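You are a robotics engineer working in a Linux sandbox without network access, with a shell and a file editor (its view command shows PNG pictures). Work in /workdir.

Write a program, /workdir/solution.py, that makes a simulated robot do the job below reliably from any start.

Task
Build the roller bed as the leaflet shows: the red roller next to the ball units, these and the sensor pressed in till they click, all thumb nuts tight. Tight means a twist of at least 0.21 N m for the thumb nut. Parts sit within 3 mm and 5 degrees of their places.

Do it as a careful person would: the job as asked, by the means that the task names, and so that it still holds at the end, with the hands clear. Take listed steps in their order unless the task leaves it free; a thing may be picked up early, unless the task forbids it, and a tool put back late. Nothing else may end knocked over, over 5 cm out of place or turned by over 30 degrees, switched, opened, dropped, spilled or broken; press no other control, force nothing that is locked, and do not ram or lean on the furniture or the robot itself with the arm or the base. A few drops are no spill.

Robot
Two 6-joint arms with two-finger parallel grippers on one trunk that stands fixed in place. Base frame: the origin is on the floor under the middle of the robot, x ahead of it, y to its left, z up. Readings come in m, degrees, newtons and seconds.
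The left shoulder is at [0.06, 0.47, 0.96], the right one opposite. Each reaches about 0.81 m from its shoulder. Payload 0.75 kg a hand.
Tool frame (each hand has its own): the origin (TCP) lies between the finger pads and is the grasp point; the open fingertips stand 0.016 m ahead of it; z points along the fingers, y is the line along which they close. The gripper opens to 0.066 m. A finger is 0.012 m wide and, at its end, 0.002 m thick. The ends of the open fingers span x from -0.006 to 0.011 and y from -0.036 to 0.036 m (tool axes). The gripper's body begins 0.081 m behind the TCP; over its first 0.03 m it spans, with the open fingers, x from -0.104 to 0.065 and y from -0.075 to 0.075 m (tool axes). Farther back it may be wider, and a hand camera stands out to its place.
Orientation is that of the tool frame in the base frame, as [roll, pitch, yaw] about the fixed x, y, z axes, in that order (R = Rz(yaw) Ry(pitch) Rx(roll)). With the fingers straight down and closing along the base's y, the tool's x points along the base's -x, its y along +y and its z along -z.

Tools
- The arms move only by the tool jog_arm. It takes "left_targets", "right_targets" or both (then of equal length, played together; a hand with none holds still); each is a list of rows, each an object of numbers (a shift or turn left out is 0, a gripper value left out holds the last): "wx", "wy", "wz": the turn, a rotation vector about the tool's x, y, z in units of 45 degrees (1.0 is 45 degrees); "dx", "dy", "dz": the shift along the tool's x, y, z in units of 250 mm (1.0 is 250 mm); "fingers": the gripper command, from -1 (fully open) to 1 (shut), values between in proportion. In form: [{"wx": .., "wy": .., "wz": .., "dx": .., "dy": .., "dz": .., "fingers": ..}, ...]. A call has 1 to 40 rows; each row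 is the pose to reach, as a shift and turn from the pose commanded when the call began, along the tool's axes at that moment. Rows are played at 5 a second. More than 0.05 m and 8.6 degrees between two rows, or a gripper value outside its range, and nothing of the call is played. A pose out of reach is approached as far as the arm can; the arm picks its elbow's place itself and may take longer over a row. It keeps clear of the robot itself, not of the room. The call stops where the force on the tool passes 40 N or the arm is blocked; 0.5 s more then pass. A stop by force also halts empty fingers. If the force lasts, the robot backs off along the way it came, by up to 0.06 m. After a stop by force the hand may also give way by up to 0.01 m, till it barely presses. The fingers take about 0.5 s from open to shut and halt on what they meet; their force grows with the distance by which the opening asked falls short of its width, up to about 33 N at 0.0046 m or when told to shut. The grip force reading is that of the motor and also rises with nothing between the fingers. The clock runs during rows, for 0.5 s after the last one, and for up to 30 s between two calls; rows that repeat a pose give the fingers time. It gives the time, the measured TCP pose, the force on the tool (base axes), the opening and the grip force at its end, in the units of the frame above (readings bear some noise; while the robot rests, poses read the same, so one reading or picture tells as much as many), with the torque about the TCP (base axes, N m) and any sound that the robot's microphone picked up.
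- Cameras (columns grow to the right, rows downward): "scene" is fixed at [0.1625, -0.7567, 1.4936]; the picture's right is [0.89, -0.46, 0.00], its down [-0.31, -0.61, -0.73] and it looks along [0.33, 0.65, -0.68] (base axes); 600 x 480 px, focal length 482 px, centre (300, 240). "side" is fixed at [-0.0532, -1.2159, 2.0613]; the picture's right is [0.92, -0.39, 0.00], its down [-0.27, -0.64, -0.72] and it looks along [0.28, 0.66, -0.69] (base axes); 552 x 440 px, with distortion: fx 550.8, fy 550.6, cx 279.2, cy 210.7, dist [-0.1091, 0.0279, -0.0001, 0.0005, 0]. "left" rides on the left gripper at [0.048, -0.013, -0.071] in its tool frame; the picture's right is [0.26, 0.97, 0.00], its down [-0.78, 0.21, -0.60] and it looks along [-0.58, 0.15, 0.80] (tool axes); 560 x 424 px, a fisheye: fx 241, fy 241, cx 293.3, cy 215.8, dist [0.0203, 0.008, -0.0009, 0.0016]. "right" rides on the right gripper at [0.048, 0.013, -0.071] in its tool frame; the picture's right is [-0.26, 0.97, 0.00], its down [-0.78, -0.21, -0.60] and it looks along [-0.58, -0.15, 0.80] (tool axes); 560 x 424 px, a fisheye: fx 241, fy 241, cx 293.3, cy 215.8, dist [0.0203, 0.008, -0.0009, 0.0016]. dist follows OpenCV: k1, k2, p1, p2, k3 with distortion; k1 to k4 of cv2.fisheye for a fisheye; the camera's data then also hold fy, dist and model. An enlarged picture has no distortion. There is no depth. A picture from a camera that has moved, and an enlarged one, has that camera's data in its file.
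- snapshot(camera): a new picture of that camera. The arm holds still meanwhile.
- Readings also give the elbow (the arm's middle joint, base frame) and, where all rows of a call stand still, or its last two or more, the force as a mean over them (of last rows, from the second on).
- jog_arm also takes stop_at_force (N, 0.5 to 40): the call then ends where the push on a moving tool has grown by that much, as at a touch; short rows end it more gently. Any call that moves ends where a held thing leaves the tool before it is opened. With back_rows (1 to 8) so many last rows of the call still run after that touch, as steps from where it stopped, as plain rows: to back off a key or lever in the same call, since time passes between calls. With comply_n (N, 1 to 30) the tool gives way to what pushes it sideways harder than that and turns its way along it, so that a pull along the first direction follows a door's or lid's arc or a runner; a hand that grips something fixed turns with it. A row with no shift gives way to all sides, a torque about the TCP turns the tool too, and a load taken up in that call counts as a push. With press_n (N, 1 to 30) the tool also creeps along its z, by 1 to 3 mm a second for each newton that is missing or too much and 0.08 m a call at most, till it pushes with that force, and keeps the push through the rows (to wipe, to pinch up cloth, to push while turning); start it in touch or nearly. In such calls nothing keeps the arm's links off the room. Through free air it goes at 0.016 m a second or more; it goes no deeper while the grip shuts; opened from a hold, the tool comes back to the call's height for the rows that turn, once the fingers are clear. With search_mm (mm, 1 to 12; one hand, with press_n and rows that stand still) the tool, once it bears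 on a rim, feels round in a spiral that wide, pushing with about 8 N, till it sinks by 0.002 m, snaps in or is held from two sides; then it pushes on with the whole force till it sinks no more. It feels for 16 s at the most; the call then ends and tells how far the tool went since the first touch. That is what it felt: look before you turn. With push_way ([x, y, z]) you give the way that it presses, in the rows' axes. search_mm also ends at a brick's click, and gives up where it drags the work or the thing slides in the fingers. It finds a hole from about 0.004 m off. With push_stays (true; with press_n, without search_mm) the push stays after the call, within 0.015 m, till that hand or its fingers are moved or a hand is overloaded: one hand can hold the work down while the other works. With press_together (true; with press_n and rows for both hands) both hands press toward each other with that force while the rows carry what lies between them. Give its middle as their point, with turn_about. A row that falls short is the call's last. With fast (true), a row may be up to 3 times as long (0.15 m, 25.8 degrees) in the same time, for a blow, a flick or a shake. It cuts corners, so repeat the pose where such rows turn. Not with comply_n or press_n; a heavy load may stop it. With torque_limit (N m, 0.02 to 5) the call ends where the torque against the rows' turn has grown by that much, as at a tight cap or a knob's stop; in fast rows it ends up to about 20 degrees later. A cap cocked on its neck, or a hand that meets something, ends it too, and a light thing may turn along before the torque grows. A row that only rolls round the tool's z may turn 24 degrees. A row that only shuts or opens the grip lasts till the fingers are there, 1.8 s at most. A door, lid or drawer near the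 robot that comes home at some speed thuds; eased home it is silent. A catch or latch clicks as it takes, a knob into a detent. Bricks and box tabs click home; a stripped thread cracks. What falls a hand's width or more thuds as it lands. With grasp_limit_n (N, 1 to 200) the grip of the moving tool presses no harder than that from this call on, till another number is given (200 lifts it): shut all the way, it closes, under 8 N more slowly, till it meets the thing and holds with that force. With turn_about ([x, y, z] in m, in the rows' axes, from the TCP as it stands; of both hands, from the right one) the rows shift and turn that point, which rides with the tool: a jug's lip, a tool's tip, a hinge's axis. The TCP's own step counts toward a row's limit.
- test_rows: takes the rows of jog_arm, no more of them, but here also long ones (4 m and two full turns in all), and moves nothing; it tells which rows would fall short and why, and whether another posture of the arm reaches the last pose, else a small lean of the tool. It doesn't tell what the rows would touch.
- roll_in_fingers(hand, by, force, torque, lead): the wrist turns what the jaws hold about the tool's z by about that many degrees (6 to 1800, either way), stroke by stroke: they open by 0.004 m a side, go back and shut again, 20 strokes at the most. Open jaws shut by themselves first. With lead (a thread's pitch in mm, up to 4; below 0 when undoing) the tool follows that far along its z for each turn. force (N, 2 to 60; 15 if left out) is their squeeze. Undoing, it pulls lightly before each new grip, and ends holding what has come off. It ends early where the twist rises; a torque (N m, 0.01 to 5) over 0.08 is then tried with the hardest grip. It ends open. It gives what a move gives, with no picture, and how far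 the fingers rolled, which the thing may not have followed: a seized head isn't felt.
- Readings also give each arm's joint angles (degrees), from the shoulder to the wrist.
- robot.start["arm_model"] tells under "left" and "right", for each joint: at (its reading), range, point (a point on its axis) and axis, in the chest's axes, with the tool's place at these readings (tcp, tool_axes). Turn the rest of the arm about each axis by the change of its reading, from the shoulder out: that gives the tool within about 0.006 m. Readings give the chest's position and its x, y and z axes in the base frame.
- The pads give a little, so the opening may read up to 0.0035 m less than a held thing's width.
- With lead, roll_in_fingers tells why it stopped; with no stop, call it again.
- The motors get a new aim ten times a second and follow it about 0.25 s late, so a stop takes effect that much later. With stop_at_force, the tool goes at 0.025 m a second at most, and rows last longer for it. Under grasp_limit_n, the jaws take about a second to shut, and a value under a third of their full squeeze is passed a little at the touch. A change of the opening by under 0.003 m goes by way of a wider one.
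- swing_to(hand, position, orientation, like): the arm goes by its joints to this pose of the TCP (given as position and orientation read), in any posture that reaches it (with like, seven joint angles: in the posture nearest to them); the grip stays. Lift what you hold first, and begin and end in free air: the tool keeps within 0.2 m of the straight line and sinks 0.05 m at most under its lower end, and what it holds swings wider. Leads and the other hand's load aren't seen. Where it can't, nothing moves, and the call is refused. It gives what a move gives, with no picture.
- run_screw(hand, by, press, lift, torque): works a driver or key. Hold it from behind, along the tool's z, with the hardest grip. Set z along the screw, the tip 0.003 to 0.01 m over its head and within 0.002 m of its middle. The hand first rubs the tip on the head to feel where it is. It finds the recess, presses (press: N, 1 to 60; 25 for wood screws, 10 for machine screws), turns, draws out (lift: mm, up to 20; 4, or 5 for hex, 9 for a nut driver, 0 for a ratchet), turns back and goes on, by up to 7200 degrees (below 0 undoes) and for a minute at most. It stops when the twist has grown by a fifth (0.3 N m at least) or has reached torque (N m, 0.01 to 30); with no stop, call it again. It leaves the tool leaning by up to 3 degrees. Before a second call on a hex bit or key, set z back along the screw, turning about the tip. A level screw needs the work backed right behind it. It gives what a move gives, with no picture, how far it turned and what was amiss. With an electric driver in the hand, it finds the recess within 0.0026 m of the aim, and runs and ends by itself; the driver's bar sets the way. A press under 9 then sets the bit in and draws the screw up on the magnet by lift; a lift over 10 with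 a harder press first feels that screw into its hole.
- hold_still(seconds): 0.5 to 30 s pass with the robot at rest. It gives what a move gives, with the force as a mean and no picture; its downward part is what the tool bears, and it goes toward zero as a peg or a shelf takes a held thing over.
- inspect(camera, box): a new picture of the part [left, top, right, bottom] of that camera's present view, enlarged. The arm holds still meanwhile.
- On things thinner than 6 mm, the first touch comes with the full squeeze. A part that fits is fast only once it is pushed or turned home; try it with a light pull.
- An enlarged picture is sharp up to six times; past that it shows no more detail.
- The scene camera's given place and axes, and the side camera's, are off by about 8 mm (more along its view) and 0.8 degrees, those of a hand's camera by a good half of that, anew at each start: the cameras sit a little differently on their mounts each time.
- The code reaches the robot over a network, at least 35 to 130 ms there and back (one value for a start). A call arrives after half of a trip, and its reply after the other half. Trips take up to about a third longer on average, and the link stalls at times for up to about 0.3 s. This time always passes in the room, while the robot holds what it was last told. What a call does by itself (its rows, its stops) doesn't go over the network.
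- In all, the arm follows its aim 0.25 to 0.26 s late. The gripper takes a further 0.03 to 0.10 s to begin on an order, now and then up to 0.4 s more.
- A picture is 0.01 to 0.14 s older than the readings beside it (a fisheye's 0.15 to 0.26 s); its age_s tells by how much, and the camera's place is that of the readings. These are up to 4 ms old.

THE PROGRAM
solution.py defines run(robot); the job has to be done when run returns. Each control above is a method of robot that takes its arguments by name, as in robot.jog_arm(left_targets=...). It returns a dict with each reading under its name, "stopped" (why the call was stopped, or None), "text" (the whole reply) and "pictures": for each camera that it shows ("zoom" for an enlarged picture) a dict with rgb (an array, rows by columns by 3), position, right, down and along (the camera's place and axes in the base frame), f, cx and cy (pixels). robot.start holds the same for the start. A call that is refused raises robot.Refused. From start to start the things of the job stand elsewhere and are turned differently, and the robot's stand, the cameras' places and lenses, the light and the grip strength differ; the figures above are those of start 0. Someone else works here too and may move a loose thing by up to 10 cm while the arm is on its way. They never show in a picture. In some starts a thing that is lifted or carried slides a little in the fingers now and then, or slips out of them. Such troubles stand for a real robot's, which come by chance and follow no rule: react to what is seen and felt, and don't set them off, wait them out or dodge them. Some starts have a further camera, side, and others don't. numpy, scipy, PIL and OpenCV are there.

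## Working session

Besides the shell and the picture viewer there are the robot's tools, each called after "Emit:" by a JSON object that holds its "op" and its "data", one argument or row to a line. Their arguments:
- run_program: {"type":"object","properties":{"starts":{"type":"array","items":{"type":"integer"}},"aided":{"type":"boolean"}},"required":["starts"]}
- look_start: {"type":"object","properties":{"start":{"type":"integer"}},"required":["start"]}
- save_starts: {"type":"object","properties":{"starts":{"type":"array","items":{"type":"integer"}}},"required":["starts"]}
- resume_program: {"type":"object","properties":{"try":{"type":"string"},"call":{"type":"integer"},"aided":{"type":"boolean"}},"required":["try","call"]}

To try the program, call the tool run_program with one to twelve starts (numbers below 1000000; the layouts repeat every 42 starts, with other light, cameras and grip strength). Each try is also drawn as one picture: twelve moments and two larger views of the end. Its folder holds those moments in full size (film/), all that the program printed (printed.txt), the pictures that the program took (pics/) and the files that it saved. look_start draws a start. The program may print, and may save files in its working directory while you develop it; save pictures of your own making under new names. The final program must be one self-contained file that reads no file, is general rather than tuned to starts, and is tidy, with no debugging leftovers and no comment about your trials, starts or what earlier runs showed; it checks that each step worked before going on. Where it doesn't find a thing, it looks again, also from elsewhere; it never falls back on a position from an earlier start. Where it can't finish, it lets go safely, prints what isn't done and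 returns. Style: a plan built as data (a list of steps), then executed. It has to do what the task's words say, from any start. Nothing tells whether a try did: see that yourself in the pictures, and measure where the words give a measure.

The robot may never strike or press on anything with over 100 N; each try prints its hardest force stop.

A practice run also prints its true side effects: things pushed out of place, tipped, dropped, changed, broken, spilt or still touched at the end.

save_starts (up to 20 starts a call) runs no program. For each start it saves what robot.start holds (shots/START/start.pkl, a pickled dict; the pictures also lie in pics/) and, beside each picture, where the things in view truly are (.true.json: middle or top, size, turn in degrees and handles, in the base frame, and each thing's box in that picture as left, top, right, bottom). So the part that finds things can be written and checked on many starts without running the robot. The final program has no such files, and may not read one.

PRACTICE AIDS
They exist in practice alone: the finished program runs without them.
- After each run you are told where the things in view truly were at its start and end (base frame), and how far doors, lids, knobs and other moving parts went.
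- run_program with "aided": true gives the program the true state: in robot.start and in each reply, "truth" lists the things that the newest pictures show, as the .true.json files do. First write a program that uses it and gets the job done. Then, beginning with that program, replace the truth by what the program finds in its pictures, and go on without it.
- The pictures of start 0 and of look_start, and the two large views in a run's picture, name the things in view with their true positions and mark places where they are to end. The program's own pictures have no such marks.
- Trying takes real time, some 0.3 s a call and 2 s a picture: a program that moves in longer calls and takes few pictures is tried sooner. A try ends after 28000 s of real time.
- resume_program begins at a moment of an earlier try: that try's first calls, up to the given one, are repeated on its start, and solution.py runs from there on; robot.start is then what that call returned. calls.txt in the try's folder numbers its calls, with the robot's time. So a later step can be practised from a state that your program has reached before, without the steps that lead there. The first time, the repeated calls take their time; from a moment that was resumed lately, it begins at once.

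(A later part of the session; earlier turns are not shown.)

```bash
cd /workdir && cat src/e_calib.py src/f_cell.py
```

```text
# ---------------------------------------------------------------- calibration

class Calibration:
    """The frame's place and both arms' joint offsets and camera mounts, from hand pictures of the frame."""

    ARM_SPREAD = np.r_[np.array([0.7, 0.7, 0.7, 2.5, 2.5, 2.5]) * DEG, [3.5 * MM] * 3, [0.45 * DEG] * 3]

    def __init__(self, arms):
        self.arms = list(arms)
        self.origin = self.frame = np.eye(4)
        self.values = np.zeros(4 + 12 * len(self.arms))
        self.spread = np.r_[0.2, 0.2, 2 * MM, 0.3, np.tile(self.ARM_SPREAD, len(self.arms))]
        self.covariance = np.diag(self.spread ** 2)
        self.sightings = []

    def begin(self, T):
        self.origin = self.frame = pose((*T[:2, 3], BENCH), rot_z(heading(T[:, 0])))

    def slopes(self, arm, read, of_frame):
        """The camera's pose, that of the frame or tool, and how the values move it as the camera sees it."""
        q = read + arm.offsets
        tool = arm.forward(q)
        camera, target = tool @ arm.mount, self.frame if of_frame else tool
        J, first = np.zeros((6, len(self.values))), 4 + 12 * self.arms.index(arm)
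        if of_frame:
            J[[0, 1, 2, 5], [0, 1, 2, 3]] = 1
            J[:, first:first + 6] = -arm.jacobian(q, target[:3, 3])
        J[:3, first + 6:first + 9] = J[3:, first + 9:first + 12] = -tool[:3, :3]
        J[:3, first + 9:first + 12] = -np.cross(tool[:3, :3].T, target[:3, 3] - camera[:3, 3]).T
        return camera, target, J

    def add(self, arm, view, fit, of_frame=True):
        floor = np.repeat([0.25 * MM, 0.08 * DEG] if of_frame else [0.3 * MM, 0.5 * DEG], 3)
        weight = np.linalg.inv(np.linalg.inv(fit.information + np.eye(6)) + np.diag(floor ** 2))
        self.sightings.append((arm, view.read, of_frame, view.pose, fit.pose, weight))
        self.solve(3 if len(self.sightings) > 20 else 6)

    def review(self, pictures):
        """Fits the frame anew in the pictures that were taken while little was known."""
        for arm, view in pictures:
            self.sightings = [sighting for sighting in self.sightings if sighting[1] is not view.read]
            self.sight_frame(arm, view)

    def solve(self, laps):
        for lap in range(laps):
            H, b = np.diag(self.spread ** -2), -self.values / self.spread ** 2
            self.misfits = []
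            for arm, read, of_frame, assumed, seen, weight in self.sightings:
                camera, target, J = self.slopes(arm, read, of_frame)
                back = assumed @ inv(camera)
                J = np.kron(np.eye(2), back[:3, :3]) @ J
                gap = twist_between(back @ target, seen)
                self.misfits.append(gap @ weight @ gap)
                trust = weight / (1 + self.misfits[-1] / (15 if lap else 1000))
                H, b = H + J.T @ trust @ J, b + J.T @ trust @ gap
            self.covariance = np.linalg.inv(H)
            self.values = self.values + self.covariance @ b
            self.frame = nudged(self.origin, np.r_[self.values[:3], 0, 0, self.values[3]])
            for arm, own in zip(self.arms, self.values[4:].reshape(-1, 12)):
                arm.offsets, arm.mount = own[:6], nudged(arm.given_mount, own[6:])

    def sight_frame(self, arm, view, others=()):
        """Fits the frame in a hand picture and learns from it. Tells whether it was seen well."""
        view.pose, _, J = self.slopes(arm, view.read, True)
        spread = 4 * J @ self.covariance @ J.T + np.diag(np.repeat([1.0 * MM, 0.3 * DEG], 3) ** 2)
        doubt = np.sqrt(spread[0, 0] + spread[1, 1])
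        if doubt < 4 * MM:
            fit = fit_edges([view], FRAME.shape, self.frame, spread, (5, 3, 2, 2), others)
        else:
            turned = [self.frame @ pose(turn=rot_z(a * DEG)) for a in np.linspace(-1, 1, 7) * min(8, 200 * doubt)]
            half = min(0.05, 1.2 * doubt)
            fits = [fit_edges([view], FRAME.shape, self.frame, spread, (10, 7, 5, 4, 3, 2, 2), others, start)
                    for start in search_edges(view, FRAME.shape, turned, grid(half, half, 0.004))[:2] + [self.frame]]
            fit = max(fits, key=lambda fit: fit.score)
        good = fit.score > 0.5 and fit.count > 120
        if good:
            self.add(arm, view, fit)
            view.pose = self.slopes(arm, view.read, True)[0]
        dbg("sight", arm.hand, "doubt %.1f score %.2f n %d" % (doubt / MM, fit.score, fit.count), np.round(self.misfits[-1:]))
        return good

    def sight_fingers(self, arm, view):
        view.pose = arm.tool @ arm.mount
        fit = fit_edges([view], finger_outline(arm.opening), arm.tool, [4 * MM] * 3 + [0.5 * DEG] * 3,
                        (24, 16, 10, 6, 3, 2))
        dbg("fingers", arm.hand, fit.score, twist_between(arm.tool, fit.pose) * 1000)
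        if fit.score > 0.85:
            self.add(arm, view, fit, of_frame=False)


# ---------------------------------------------------------------- the work cell: what is where, and moving about in it

WRIST_REACH = 0.598
# Where along the frame (mm), from how far (m), and aside, slant and roll (degrees).
CALIBRATION_VIEWS = [(60, 0.3, 0, 20, 0), (120, 0.22, -50, 45, -20), (100, 0.22, 45, 45, 35), (120, 0.22, 0, 60, 0),
                     (120, 0.22, 0, 25, -60), (120, 0.24, -20, 30, -130), (100, 0.24, 0, 25, 60),
                     (120, 0.24, 20, 30, 130)]


def leaning(azimuth, lean):
    """Fingers down, then leant so that they point along the azimuth; the jaws stay level."""
    return rot_z(azimuth) @ rot_y(-lean) @ DOWN


def pinch(point, turn):
    return pose(point - turn @ PAD, turn)


def within_reach(arm, T):
    """T, drawn toward the shoulder as far as the arm's length demands."""
    wrist = T[:3, 3] - T[:3, 2] * WRIST_TO_TCP - arm.shoulder
    return shifted(T, level(wrist) * min(0.0, np.sqrt(max(WRIST_REACH ** 2 - wrist[2] ** 2, 0)) - norm(wrist[:2])))


def viewpoint(arm, point, distance, azimuth, slant, roll, above):
    """The tool pose that shows a point so far above the picture's middle, seen at a slant from the vertical."""
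    sight = rot_z(azimuth) @ rot_y(-slant) @ -UP
    own = arm.mount[:3, :3] @ rot_x(above) @ UP
    turn = axes_from(sight, rot_z(azimuth)[:, 1]) @ rot_z(roll) @ axes_from(own, (0, 1.0, 0)).T
    return pose(point - sight * distance - turn @ arm.mount[:3, 3], turn)


def home(arm):
    return pose(arm.shoulder + (0.25, arm.side * 0.06, 0.06), DOWN)


class Cell:
    def __init__(self, robot):
        self.robot = robot
        self.left, self.right = self.arms = [Arm(robot, hand) for hand in HANDS]
        self.calibration = Calibration(self.arms)
        self.things = []
        self.held = {}

    @property
    def frame(self):
        return self.calibration.frame

    def on_frame(self, x, y, z):
        return apply(self.frame, np.array([x, y, z]) * MM)

    def other(self, arm):
        return self.right if arm is self.left else self.left

    def standing(self, but=()):
        """Everything that is not in a hand."""
        carried = [thing for thing, _ in self.held.values()]
        return [Thing(FRAME, self.frame)] + [t for t in self.things if t not in carried and t not in but]

    def screens(self, thing=None):
        """What may hide a thing, or the frame, in a picture."""
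        for arm, (carried, in_hand) in self.held.items():
            carried.pose = arm.tool @ in_hand
        if thing is None:
            return [(t.kind.shape, t.pose) for t in self.things
                    if t.kind.width and norm(t.middle - self.frame[:3, 3]) < 0.25]
        return [(t.kind.shape, t.pose) for t in self.things + [Thing(FRAME, self.frame)] if t is not thing
                and t.kind not in (LEAFLET, BACKDROP)
                and norm(t.middle - thing.middle) < t.kind.radius + thing.kind.radius + 0.04]

    def gaps(self, points, but=()):
        """The distances of points from the bench and what stands on it; 3 cm counts as plenty."""
        distances = np.minimum(points[:, 2] - BENCH, 0.03)
        low, high = points.min(0), points.max(0)
        for thing in self.standing(but):
            middle = thing.middle
            if norm(middle - np.clip(middle, low, high)) < thing.kind.radius + 0.03:
                distances = np.minimum(distances, thing.distance(points) - 0.004 * (thing.kind is LEAFLET))
        return distances

    def hand_room(self, T, opening):
        points, berth = hand_points(round(opening / MM))
        return min(0.022, (self.gaps(apply(T, points)) - berth).min())

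    def travel_room(self, arm, q, opening):
        T = arm.forward(q)
        room = self.hand_room(T, opening)
        if arm in self.held:
            thing, in_hand = self.held[arm]
            room = min(room, self.gaps(apply(T @ in_hand, thing.kind.skin)).min())
        return room

    def way_to(self, arm, T, opening):
        """Joint angles along a way to a pose that keeps off everything, by way of higher and nearer places."""
        ends = [arm.tool, T]
        q_ends = [arm.q, arm.joints_for(T)]
        least = [self.travel_room(arm, q, opening) for q in q_ends]
        for rise, back in ((0, 0), (0.04, 0), (0.09, 0), (0.06, 0.08), (0.16, 0.04), (0.12, 0.16), (0.25, 0.2)):
            vias = [arm.solve(within_reach(arm, shifted(E, (-back * (E[0, 3] > 0.4), 0, rise * (E[2, 3] < 1.0)))))
                    for E in ends if rise]
            corners = [q_ends[0]] + [q for q in vias if q is not None] + [q_ends[1]]
            path = []
            for a, b in zip(corners, corners[1:]):
                way = twist_between(arm.forward(a), arm.forward(b))
                n = 1 + int(max(norm(way[:3]) / 0.03, np.abs(b - a).max() / (7 * DEG)))
                path += [a + (b - a) * k / n for k in range(1, n + 1)]

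            def clear(q):
                place = arm.forward(q)[:3, 3]
                wanted = min(0.02, *(room - 2 * MM + 0.2 * norm(place - E[:3, 3]) for room, E in zip(least, ends)))
                return self.travel_room(arm, q, opening) >= wanted
            if all(clear(q) for q in path):
                return path
        raise Trouble(f"the {arm.hand} hand finds no free way")

    def travel(self, arm, T, opening=None, alone=True):
        if alone:
            self.park(self.other(arm))
        arm.anchor()
        path = self.way_to(arm, T, max(arm.opening, opening or 0))
        path.insert(-1, path[-1] + 0.3 * ((path[-2] if len(path) > 1 else arm.q) - path[-1]))
        arm.drift *= 0.5
        move({arm: arm.along(path, opening, rest=2)})
        if norm(arm.miss(T)) > 0.012 or np.abs(arm.q - path[-1]).max() > 20 * DEG:
            arm.anchored = False
            raise Trouble(f"the {arm.hand} arm did not get to where it was sent")

    def park(self, arm):
        if norm(arm.miss(home(arm))) > 0.03:
            self.travel(arm, home(arm), alone=False)

    def nearer_arm(self, point):
        return self.left if point[1] > 0 else self.right

    def face(self, arm, point, distance, aside=0, slant=15, roll=0, above=14):
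        """Brings a hand's camera before a point, as near as can be to the view asked for (in degrees)."""
        changes = [(a, s, d) for a in (0, -25, 25, -50, 50) for s in (0, 10, -10, 20, 30, 40) for d in (0, 0.05, 0.12)]
        for a, s, d in sorted(changes, key=lambda c: abs(c[0]) / 20 + abs(c[1]) / 10 + c[2] / 0.04):
            T = viewpoint(arm, point, distance + d, heading(point - arm.shoulder) + (aside + a) * DEG,
                          (slant + s) * DEG, roll * DEG, above * DEG)
            if (arm.strain(T[None])[0] < 1.5 and self.hand_room(T, FULL_OPENING) > 0.02
                    and self.hand_room(shifted(T, -0.04 * UP), FULL_OPENING) > 0.015):
                return self.travel(arm, T, FULL_OPENING)
        raise Trouble(f"the {arm.hand} camera cannot be brought before a place")

    def calibrate(self):
        """Finds the frame, and learns from pictures of it where the hands and their cameras truly are."""
        for arm in self.arms:
            arm.swing(arm.aim(arm.joints_for(home(arm))))
        set_fingers(self.arms, FULL_OPENING)
        for arm in self.arms:
            view = arm.look()
            view.usable[:] = 1
            self.calibration.sight_fingers(arm, view)
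        pictures = [(self.right, self.find_frame(self.right))]
        self.things = [Thing(LEAFLET, pose(self.frame[:3, 3] + (0.09, y, 0))) for y in (-0.2, 0.2)]
        for arm in (self.right, self.left):
            for x, distance, aside, slant, roll in CALIBRATION_VIEWS:
                with contextlib.suppress(Trouble):
                    self.face(arm, self.on_frame(-arm.side * x, -15, 30), distance, -arm.side * aside, slant,
                              -arm.side * roll, 18)
                    pictures.append((arm, self.sight_frame(arm)))
        self.calibration.review(pictures)
        self.things.append(Thing(BACKDROP, pose(self.frame[:3, 3])))
        for arm in self.arms:
            dbg("calibrated", arm.hand, arm.offsets / DEG, self.frame[:3, 3] * 1000, np.round(self.calibration.misfits))
            if sum(sighting[0] is arm for sighting in self.calibration.sightings) < 5:
                raise Trouble(f"the {arm.hand} camera does not show the frame well enough")

    def find_frame(self, arm):
        for x, y, aside in ((0.52, -0.02, -12), (0.5, -0.15, 10), (0.5, 0.1, -20), (0.42, -0.02, 20)):
            guess = np.array([x, y, BENCH])
            self.face(arm, guess, 0.44, aside, 25, 0, 20)
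            view = arm.look()
            poses = [pose(guess, rot_z(a * DEG)) for a in range(-106, -73, 4)]
            fits = [fit_edges([view], FRAME.shape, T, [0.02, 0.02, 0.015, 0.05, 0.05, 0.05], (8, 6, 5, 4, 3, 2))
                    for T in search_edges(view, FRAME.shape, poses, grid(0.16, 0.2, 0.008))[:4]]
            fit = max(fits, key=lambda fit: fit.score)
            dbg("first", fit.score, fit.count, fit.pose[:3, 3] * 1000)
            if fit.score > 0.55 and fit.count > 500:
                self.calibration.begin(fit.pose)
                self.calibration.add(arm, view, fit)
                return view
        raise Trouble("the frame is not to be seen")

    def sight_frame(self, arm, at=None, radius=0.05):
        view = arm.look(at, radius)
        self.calibration.sight_frame(arm, view, self.screens())
        keep(view, "frame", items=[("FRAME", self.frame)])
        return view
```

```bash
cd /workdir && cat src/g_sight.py src/h_plan.py
```

```text
# ---------------------------------------------------------------- finding things

# What lies about, in the order in which it is sought, with its length, width and surround on the chart (mm).
STOCK = {RAIL: (330, 20, 8), RED_ROLLER: (118, 30, 10), STEEL_ROLLER: (116, 20, 12), BOARD: (210, 140, 14),
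         REST: (245, 130, 14), NUT: (20, 20, 10), SENSOR: (20, 20, 10), BALL_UNIT: (20, 20, 10)}


class Chart:
    """The bench from above, pieced together from views, without what the leaflet hides."""

    PIXEL = 2 * MM

    def __init__(self, views, frame, leaflet):
        x, y = np.meshgrid(np.arange(-0.246, 0.32, self.PIXEL), np.arange(-0.634, 0.635, self.PIXEL))
        self.points = frame[:3, 3] + np.stack([x, y, 0 * x + 0.016], -1)
        self.tints, self.light = np.full(x.shape, GREEN), np.ones(x.shape, np.float32)
        best = np.zeros(x.shape)
        wedge = [(x, y, z) for x, z in ((-0.008, 0), (0.115, 0.28), (0.21, 0.28), (0.21, 0)) for y in (-0.222, 0.222)]
        for view in views:
            view.paint(view.usable, apply(leaflet.pose, wedge), 0)
            pixels = view.project(self.points)
            steep = view.shows(pixels) * unit(view.position - self.points)[..., 2]
            better, best = steep > np.maximum(best, 0.55), np.maximum(best, steep)
            light = cv2.GaussianBlur(view.rgb[..., 1], (0, 0), 1)
            bench = light[view.tints == GREEN]
            self.tints[better] = sample(view.tints, pixels, cv2.INTER_NEAREST)[better]
            self.light[better] = sample(light, pixels)[better] / (np.median(bench) if len(bench) > 5000 else 130)
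        self.seen = best > 0.55

    def evidence(self, kind):
        """How much each pixel looks like that kind of thing."""
        plain = (self.tints == kind.colour).astype(np.float32)
        if kind in (BOARD, REST):
            return (plain * (self.light < 0.7) + (self.tints != GREEN)) / 2
        if kind is RAIL:
            return plain * (self.light > 0.85)
        if kind.colour != GREY:
            return cv2.morphologyEx(plain, cv2.MORPH_CLOSE, np.ones((7, 7)))
        steel = cv2.morphologyEx(plain, cv2.MORPH_OPEN, np.ones((2, 2))) * (0.3 + np.clip(self.light - 0.5, 0, 1))
        if kind is BALL_UNIT:
            return np.abs(steel - cv2.medianBlur(np.uint8(150 * steel), 25) / 150) * 1.5
        return steel

    def guesses(self, kind):
        """Places and headings where such a thing may lie, the likeliest first."""
        length, width, rim = np.array(STOCK[kind]) * MM / self.PIXEL
        u, v = np.meshgrid(*[np.arange(-int(kind.radius / self.PIXEL) - 12, int(kind.radius / self.PIXEL) + 13)] * 2)
        yaws = np.arange(0, 180, 180 if kind in SMALL else 2 if kind is RAIL else 5) * DEG
        evidence, marks = self.evidence(kind).astype(np.float32), []
        for yaw in yaws:
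            c, s = np.cos(yaw), np.sin(yaw)
            beyond = np.maximum(np.abs(u * c + v * s) - length / 2, np.abs(v * c - u * s) - width / 2)
            inside, around = beyond <= 0, (beyond > 1) & (beyond <= 1 + rim)
            marks.append(cv2.filter2D(evidence, -1, inside / inside.sum() - around / around.sum()))
        best, turn = np.max(marks, 0), np.argmax(marks, 0)
        peaks = np.argwhere((best > 0.12) & self.seen & (best >= cv2.dilate(best, np.ones((11, 11)))))
        peaks = sorted(map(tuple, peaks), key=lambda at: -best[at])
        return [(self.points[at], yaws[turn[at]], best[at]) for at in peaks]


def laid(kind, turn, place):
    """The pose of a thing that is turned so and rests on that place."""
    middle = turn @ kind.middle
    return pose(place - (middle[0], middle[1], (kind.skin @ turn[2]).min()), turn)


def ways_to_lie(kind, yaw):
    if kind in SMALL:
        return [rot_z(azimuth) @ rot_y(tilt) @ rot_z(phase * DEG) for tilt in np.arange(0, 181, 22.5) * DEG
                for azimuth in np.linspace(0, 2 * np.pi, max(1, round(16 * np.sin(tilt))), endpoint=False)
                for phase in ((0, 22.5) if kind is NUT else (0,))]
    return [rot_z(yaw + (more + half) * DEG) @ rot_y(np.pi / 2 * (kind in ROLLERS))
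            for more in (-3, -1.5, 0, 1.5, 3) for half in ((0, 180) if kind is BOARD else (0,))]


def likeness(view, kind, T, others=()):
    """How well the colours in the picture suit such a thing in that pose (0 to 1)."""
    painted, eye = np.zeros_like(view.usable), apply(inv(T), view.position)[2]
    for k, solid in sorted(enumerate(kind.solids), key=lambda s: -abs(eye - np.clip(eye, *np.sort(s[1][:, 2])[[0, -1]]))):
        view.paint(painted, apply(T, solid), 1 if k else 2)
    rim = 1 + 2 * int(0.1 * np.sqrt(np.count_nonzero(painted))) * (kind.colour != GREY)
    rows, columns = np.nonzero(cv2.dilate(painted, np.ones((rim, rim))) * view.usable)
    if len(rows) < 30:
        return 0.0
    has, should = view.tints[rows, columns] == kind.colour, painted[rows, columns] == 2
    if kind.colour == GREY:
        return min(1.0, has.mean() / 0.4)
    return (has & should).sum() / max((has | should).sum(), 1)


def match(view, kind, poses, reach, spread, others=(), tries=3):
    """The best fit of a thing in a view, from poses that may be so far off."""
    middle = apply(poses[0], kind.middle)
    coarse, fine = view.at_scale(middle, 2.0 if kind in SMALL else 1.0), view.at_scale(middle, 3.5)
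    fits = []
    for T in search_edges(coarse, kind.shape, poses, grid(reach, reach, 1.5 * MM), 2)[:tries]:
        fit = fit_edges([coarse], kind.shape, T, spread, (4, 3, 2, 2), others)
        if fine is not coarse:
            fit = fit_edges([fine], kind.shape, T, spread, (4, 3, 2), others, fit.pose)
        fit.edges, fit.colours = fit.score, likeness(fine, kind, fit.pose)
        fit.score *= fit.colours * min(1.0, fit.count / 40)
        fits.append(fit)
    return max(fits, key=lambda fit: fit.score)


def spread_of(shift, height, tilt, yaw=None):
    return np.r_[shift * MM, shift * MM, height * MM, np.array([tilt, tilt, yaw or tilt]) * DEG]


def loose_spread(kind):
    return spread_of(4, 3, 12) if kind in SMALL else spread_of(6, 3, 4 if kind in ROLLERS else 0.7, 3)


def squared(kind, T):
    """The pose, set quite upright or quite upside down where it nearly is."""
    if kind not in SMALL or abs(T[2, 2]) < np.cos(11 * DEG):
        return T
    return turned_about(T, apply(T, kind.middle), rot_between(T[:3, 2], UP * np.sign(T[2, 2])))


def shown(view, thing):
    """The share of a thing that lies within a picture."""
    return view.shows(view.project(apply(thing.pose, thing.kind.skin))).mean()


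def best_views(views, thing):
    views = [view for view in views if shown(view, thing) > 0.4]
    return sorted(views, key=lambda view: -shown(view, thing) - unit(view.position - thing.middle)[2])[:2]


class Lookout(Cell):
    """Keeps track of where the loose things are."""

    def __init__(self, robot):
        super().__init__(robot)
        self.leaflet = None
        self.sought_in_vain = []

    def loose(self, kind=None):
        return [t for t in self.standing() if t.kind in STOCK and kind in (None, t.kind) and not t.built_in]

    def lacking(self, kind):
        return kind.count - sum(thing.kind is kind for thing in self.things)

    def find_leaflet(self):
        guess = self.frame[:3, 3] + (0.17, 0, 0)
        poses = [pose(guess, rot_z(a * DEG)) for a in range(-28, 29, 4)]
        for arm, aside in ((self.left, 20), (self.right, -20), (self.right, 0), (self.left, 0)):
            self.face(arm, guess + (0.03, arm.side * 0.05, 0.08), 0.45, aside, 55, 0, 25)
            view = arm.look()
            fit = max((fit_edges([view], LEAFLET.shape, T, spread_of(20, 1, 0.2, 6), (8, 6, 4, 3, 2))
                       for T in search_edges(view, LEAFLET.shape, poses, grid(0.12, 0.24, 0.008))[:4]),
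                      key=lambda fit: fit.score)
            dbg("leaflet", fit.score, fit.count, fit.pose[:3, 3])
            if fit.score > 0.75 and fit.count > 70:
                self.leaflet = Thing(LEAFLET, fit.pose)
                self.things = [t for t in self.things if t.kind is not LEAFLET] + [self.leaflet]
                return
        raise Trouble("the leaflet is not to be seen")

    def ground(self, point):
        """The height at which something would come to lie there."""
        column = np.array([(point[0], point[1], BENCH + z * MM) for z in range(62)])
        filled = np.arange(62) == 0
        for thing in self.standing():
            if not thing.kind.width or thing.built_in:
                filled |= thing.distance(column, MM) < 0.6 * MM
        return column[filled, 2].max()

    def ways_at(self, kind, point, yaw):
        """The poses that a thing may have near a point."""
        heights = {self.ground(point + step) for step in grid(0.012, 0.012, 0.012)}
        places = [np.r_[point[:2], z] for z in {min(heights), max(heights)}]
        poses = [laid(kind, turn, place) for place in places for turn in ways_to_lie(kind, yaw)]
        return poses + [pose(np.r_[point[:2], max(heights) - STEM * MM])] * (kind in PEGS and max(heights) > BENCH)

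    def survey(self, near=None):
        """Looks the bench over, from a given place outward, till no part is missing."""
        places = [self.frame[:3, 3] + (x, y, 0.01) for k, y in enumerate((0.55, 0.33, 0.11, -0.11, -0.33, -0.55))
                  for x in (-0.17, 0.02, 0.2)[::(-1) ** k]]
        batches = [places]
        if near is not None:
            order = sorted(range(len(places)), key=lambda k: norm(places[k] - near))
            batches = [[near]] + [[places[k] for k in sorted(part)] for part in (order[:4], order[4:])]
        views = []
        for batch in batches:
            for place in batch:
                arm = self.nearer_arm(place)
                with contextlib.suppress(Trouble):
                    self.face(arm, place, 0.41, 0, 8, 0, 27)
                    views.append(arm.look(place, 0.175))
                    keep(views[-1], "tile", frame=self.frame)
            self.take_stock(views, 0.62 if batch is batches[-1] else 0.8)
            if not any(self.lacking(kind) for kind in STOCK):
                break

    def take_stock(self, views, least):
        """Brings the list of things up to date as far as these views reach."""
        chart = Chart(views, self.frame, self.leaflet)
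        for thing in self.loose():
            showing = [view for view in best_views(views, thing) if shown(view, thing) > 0.9]
            if showing and all(self.refit(thing, view).score < 0.4 for view in showing):
                dbg("stock drops", thing.kind.name, thing.middle)
                self.things.remove(thing)
        for kind in filter(self.lacking, STOCK):
            found = []
            guesses = [guess for guess in chart.guesses(kind) if not self.taken(kind, guess[0])]
            for point, yaw, mark in guesses[:self.lacking(kind) + 4]:
                poses = self.ways_at(kind, point, yaw)
                rough = Thing(kind, poses[0])
                doubt = 0.2 * sum(k is kind and norm(p - point) < 0.025 for k, p in self.sought_in_vain)
                for view in best_views(views, rough):
                    fit = match(view, kind, poses, 0.009, loose_spread(kind), self.screens(rough))
                    found.append((fit.score + 0.5 * min(mark, 1) - doubt * (fit.score < 0.55), fit.pose))
            for rating, T in sorted(found, key=lambda item: -item[0]):
                if self.lacking(kind) and rating > least and not self.taken(kind, apply(T, kind.middle)):
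                    self.things.append(Thing(kind, T))
                    dbg("stock", kind.name, "%.2f" % rating, self.things[-1].middle * 1000, T[2, 2].round(2))

    def taken(self, kind, point):
        """Whether something known lies there, so that no such thing can."""
        low = max(self.ground(point) + 0.009, BENCH + 0.015) if kind.colour != GREY else BENCH + 0.015
        column = np.array([(point[0], point[1], low + z * MM) for z in range(0, 25, 6)])
        rivals = [t for t in self.standing() if t.kind in (FRAME, LEAFLET) or bool(t.kind.width) == bool(kind.width)]
        return any(t.distance(column).min() < (8 if kind.colour == GREY else 2) * MM for t in rivals)

    def refit(self, thing, view, reach=0.012, spread=None):
        """Fits a thing near where it is believed to be."""
        if spread is None:
            spread = spread_of(4, 2, 3) if thing.kind in SMALL else spread_of(4, 2, 1, 2)
        phases = (0, 15, 30) if thing.kind is NUT else (0,)
        poses = [thing.pose @ pose(turn=rot_z(phase * DEG)) for phase in phases]
        return match(view, thing.kind, poses, reach, spread, self.screens(thing), 2)

    def glance(self, arm, at, but=None):
        """Checks on the things round a place, and seeks them if they have been moved. Tells whether all was well."""
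        view = self.sight_frame(arm) if Thing(FRAME, self.frame).distance([at], 0.1)[0] < 0.1 else arm.look()
        for thing in self.loose():
            if thing is not but and norm(thing.middle - view.position) < 0.3 + thing.kind.radius / 2 \
                    and shown(view, thing) > 0.9 - 2 * thing.kind.radius:
                fit = self.refit(thing, view)
                if fit.score < 0.4:
                    fit = self.refit(thing, arm.look(thing.middle, thing.kind.radius + 0.03), 0.015, loose_spread(thing.kind))
                if fit.score < 0.3:
                    dbg("glance misses", thing.kind.name, thing.middle, fit.score, fit.count)
                    keep(view, "glance", items=[(NAMES[id(thing.kind)], thing.pose)])
                    self.survey(thing.middle)
                    return False
                if fit.score > 0.5 and thing.distance([at], 0.1)[0] < 0.1:
                    thing.pose = fit.pose
        return True

    def study(self, thing):
        """Looks closely at a loose thing, from more sides if need be, to tell just how it lies."""
        kind, arm = thing.kind, self.nearer_arm(thing.middle)
        poses = [thing.pose] + self.ways_at(kind, thing.middle, heading(thing.pose[:, 2 * (kind in ROLLERS)]))
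        views, likely, score = [], [], 0
        for aside, slant in ((40, 32), (-45, 32), (0, 15)) if kind in SMALL else ((10, 15), (50, 32), (-45, 32)):
            self.face(arm, thing.middle, 0.17 + 1.2 * kind.radius, arm.side * aside, slant, 0, 20)
            views.append(arm.look(thing.middle, kind.radius + 0.025))
            fit = match(views[-1], kind, poses, 0.015, loose_spread(kind), self.screens(thing), 8)
            dbg("study", kind.name, "%.2f %.2f" % (fit.edges, fit.colours), tw(thing.pose, fit.pose)[:3], fit.pose[:3, 2])
            keep(views[-1], "study", items=[(NAMES[id(kind)], fit.pose)])
            likely.append(Thing(kind, fit.pose))
            T, score = fit.pose, fit.score
            if len(views) > 1:
                score, T = max((self.judge(thing, rival.pose, views) for rival in likely), key=lambda item: item[0])
            if score < 0.15 or score > 0.6 and (kind not in SMALL or abs(T[2, 2]) > 0.99 or len(views) > 1):
                break
        if score < 0.45:
            self.lose(thing)
            raise Trouble(f"the {kind.name} is not where it was")
        thing.pose = squared(kind, T)
        if not self.glance(arm, thing.middle, thing):
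            raise Trouble("things have been moved")

    def judge(self, thing, T, views):
        """How well a pose of a thing suits the better two views, and the pose with their mean turn."""
        fits = [match(view, thing.kind, [T], 0.009, spread_of(4, 2, 5, 12), self.screens(thing)) for view in views]
        second, first = sorted(fits, key=lambda fit: fit.score)[-2:]
        turn = rot_between(first.pose[:3, 2], unit(first.pose[:3, 2] + second.pose[:3, 2]))
        return (first.score + second.score) / 2, turned_about(first.pose, apply(first.pose, thing.kind.middle), turn)

    def lose(self, thing):
        self.things.remove(thing)
        self.sought_in_vain.append((thing.kind, thing.middle))
        self.survey(np.r_[thing.middle[:2], BENCH + 0.01])


# ---------------------------------------------------------------- choosing grips

SPINS = np.array([pose(turn=rot_z(a * DEG)) for a in range(0, 360, 15)])
END_OVER_END = pose(turn=rot_x(np.pi))
LEVEL_AXIS = rot_x(np.pi / 2)
RELAY_COST = 2.5


class Seat:
    """A place for a thing on the frame (mm), and how far above it the thing has to be threaded in."""

    def __init__(self, position, turn=None, depth=0):
        self.pose, self.depth = pose(np.multiply(position, MM), turn), depth * MM


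def grip_on(kind, slant):
    """The tool's pose in the axes of a round thing that it grips at a slant (degrees) to the thing's axis."""
    turn = leaning(0, slant * DEG)
    if kind in ROLLERS:
        return pinch(turn[:, 2] * 4 * MM, turn)
    low, high = kind.shape.cylinders[0][3:]
    c, s = np.cos(slant * DEG), np.sin(slant * DEG)
    corner = (3.5 + 3.5 * abs(c) + 4.9 * abs(s)) * MM
    return pinch(UP * (low + corner if c > 0.55 else high - corner - MM if c < -0.55 else (low + high) / 2), turn)


def backed(T, distance):
    """The tool's pose drawn upward, as straight as the jaws allow."""
    return shifted(T, distance * unit(UP - T[:3, 1] * T[2, 1]))


class Planner(Lookout):
    """Works out how a thing is to be gripped, and where it has to be set down on its way."""

    def crowding(self, T, thing):
        """How cramped the open hand is round a thing (infinite if there is no room), and the opening to use."""
        for gap, extra in ((5.5, 0), (3.5, 1.0)):
            opening = thing.kind.width + 2 * gap * MM
            points, berth = hand_points(round(opening / MM))
            gaps = self.gaps(np.vstack([apply(T, points), apply(backed(T, 0.02), points)]), [thing]) - np.tile(berth, 2)
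            if gaps.min() > 1.0 * MM:
                return extra + np.log1p(0.25 * np.exp(-gaps / (3 * MM)).sum()), opening
        return np.inf, None

    def effort(self, arm, poses):
        """The cost of many tool poses, obstacles aside."""
        raised = poses.copy()
        raised[:, 2, 3] += 0.04
        lean, roll = np.arccos(-poses[:, 2, 2]) / DEG, np.abs(np.arcsin(poses[:, 2, 1])) / DEG
        cost = arm.strain(poses) + 0.2 * arm.strain(raised) + (lean / 55) ** 2 + (roll / 28) ** 2
        return np.where((lean < 56) & (roll < 32), cost, np.inf)

    def best_of(self, arm, poses, thing):
        """Cost, pose and opening of the best among many tool poses at a thing."""
        best, efforts = (np.inf, None, None), self.effort(arm, poses)
        for k in np.argsort(efforts):
            if efforts[k] + 0.2 >= best[0]:
                break
            cost, opening = self.crowding(poses[k], thing)
            if efforts[k] + cost < best[0]:
                best = efforts[k] + cost, poses[k], opening
        return best

    def spun(self, kind, T, grip, either_end):
        """The tool poses that hold a round thing so, all round its axis."""
        if abs(T[2, 2]) < 0.99:
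            T = pose(T[:3, 3], axes_from(T[:3, 2], np.cross(UP, T[:3, 2])))
        return np.concatenate([T @ end @ SPINS @ grip for end in (np.eye(4), END_OVER_END)[:1 + (either_end and kind in ROLLERS)]])

    def grips(self, thing, T, either_end=True):
        """For each arm and slant that will do, the best way to have the hand round the thing at this pose."""
        slants = [s for s in range(-170, 181, 10) if thing.kind in SMALL or abs(abs(s) - 90) <= 40]
        table = {(arm, slant): self.best_of(arm, self.spun(thing.kind, T, grip_on(thing.kind, slant), either_end), thing)
                 for arm in self.arms for slant in slants}
        return {key: entry for key, entry in table.items() if entry[0] < np.inf}

    def stations(self, thing):
        """Seats on free parts of the bench where a thing can be set down and gripped anew."""
        kind = thing.kind
        spots = self.frame[:3, 3] + (-0.03, 0, 0) + grid(0.16, 0.52, 0.02)
        room = np.min([t.distance(spots + 0.008 * UP, 0.15) for t in self.standing([thing])], axis=0)
        cramped = np.maximum(kind.radius + 0.045 - room, 0)
        turns = [rot_z(a * DEG) @ LEVEL_AXIS for a in range(0, 180 if kind in ROLLERS else 360, 45)]
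        seats = []
        for handy in ((0.25, 0), (0.42, 0.36 * np.sign(thing.middle[1]))):
            spot = spots[np.argmin(np.linalg.norm(spots[:, :2] - handy, axis=1) + 8 * cramped)]
            for turn in turns + [np.eye(3)] * (kind in SMALL):
                T = laid(kind, turn, np.r_[spot[:2], BENCH])
                if min(t.distance(apply(T, kind.skin)).min() for t in self.standing([thing])) > 0.012:
                    T = inv(self.frame) @ T
                    seats.append(Seat(T[:3, 3] / MM, T[:3, :3]))
        return seats

    def next_leg(self, thing, goal, spare_seats, legs_so_far):
        """Arm, tool pose and opening for picking a thing up, and the seat to take it to next."""
        def leg(before, after):
            return min(((before[key][0] + after[key][0], key) for key in before if key in after),
                       key=lambda item: item[0], default=(np.inf, None))
        here = self.grips(thing, thing.pose, False)
        tables, to_go = {goal: self.grips(thing, self.frame @ goal.pose)}, {goal: 0.0}
        relay = RELAY_COST * (1 + legs_so_far)
        if here and leg(here, tables[goal])[0] > relay + 2.5:
            for seat in self.stations(thing) + spare_seats:
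                tables[seat], to_go[seat] = self.grips(thing, self.frame @ seat.pose), np.inf
            for seat in 3 * list(tables)[1:]:
                to_go[seat] = relay + min(leg(tables[seat], tables[other])[0] + to_go[other] for other in tables)
        seat = min(tables, key=lambda seat: leg(here, tables[seat])[0] + to_go[seat])
        cost, key = leg(here, tables[seat])
        if cost + to_go[seat] == np.inf:
            dbg("no leg", len(here), len(tables[goal]))
            raise Trouble(f"there is no room to grip the {thing.kind.name}")
        dbg("leg", thing.kind.name, key[0].hand, key[1], "cost %.1f+%.1f" % (here[key][0], tables[seat][key][0]), "then %.1f" % to_go[seat], seat.pose[:3, 3] / MM, seat.pose[:3, 2])
        return key[0], here[key][1], here[key][2], seat

    def rail_grip(self, arm, rail, poses):
        """The tool's pose in the rail's axes, and the opening, that serve one arm at all these poses of the rail."""
        ways = [(x, skew, lean) for x in (155, 140, 125, 105) for lean in range(0, 51, 10)
                for skew in ((0, 8, 15, 20, 25) if x == 155 else (0,))]
        grips = np.array([pinch(np.array([-arm.side * x, 0, 7.5 + 3.5 * min(lean / 35, 1)]) * MM,
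                                leaning((arm.side * (skew - 90) + 90) * DEG, lean * DEG) @ rot_z(flip))
                          for x, skew, lean in ways for flip in (0, np.pi)])
        efforts = np.repeat([(skew / 12) ** 2 + abs(x - 130) / 80 for x, skew, _ in ways], 2)
        efforts = efforts + sum(self.effort(arm, T @ grips) for T in poses)
        best = np.inf, None, None
        for k in np.argsort(efforts):
            if efforts[k] >= best[0]:
                break
            costs, openings = zip(*(self.crowding(T @ grips[k], rail) for T in poses))
            if efforts[k] + sum(costs) < best[0]:
                best = efforts[k] + sum(costs), grips[k], min(openings)
                chosen = ways[k // 2], k % 2
        if best[0] == np.inf:
            raise Trouble(f"the {arm.hand} hand has no room to grip the rail")
        dbg("rail grip", arm.hand, chosen, "%.1f" % best[0])
        return best[1:]

    def strokes(self, nut):
        """Arm, slant, opening and range of spin (degrees) in which a nut on its stud is best turned."""
        best, T = (np.inf,), pose(nut.pose[:3, 3])
        for arm in self.arms:
            for slant in range(-40, 51, 10):
                poses = T @ SPINS @ grip_on(NUT, slant)
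                costs = [effort + self.crowding(P, nut)[0] if effort < np.inf else effort
                         for P, effort in zip(poses, self.effort(arm, poses))]
                for first in range(len(SPINS)):
                    for steps in (2, 5, 8, 11, 14):
                        cost = max((costs + costs)[first:first + steps + 1]) + 10 / steps
                        if cost < best[0]:
                            best = cost, arm, slant, 15 * first + 3, 15 * (first + steps) - 3
        if best[0] == np.inf:
            raise Trouble("there is no room to turn the nut")
        dbg("strokes", best[1].hand, "%.1f" % best[0], best[2:])
        return best[1:]
```

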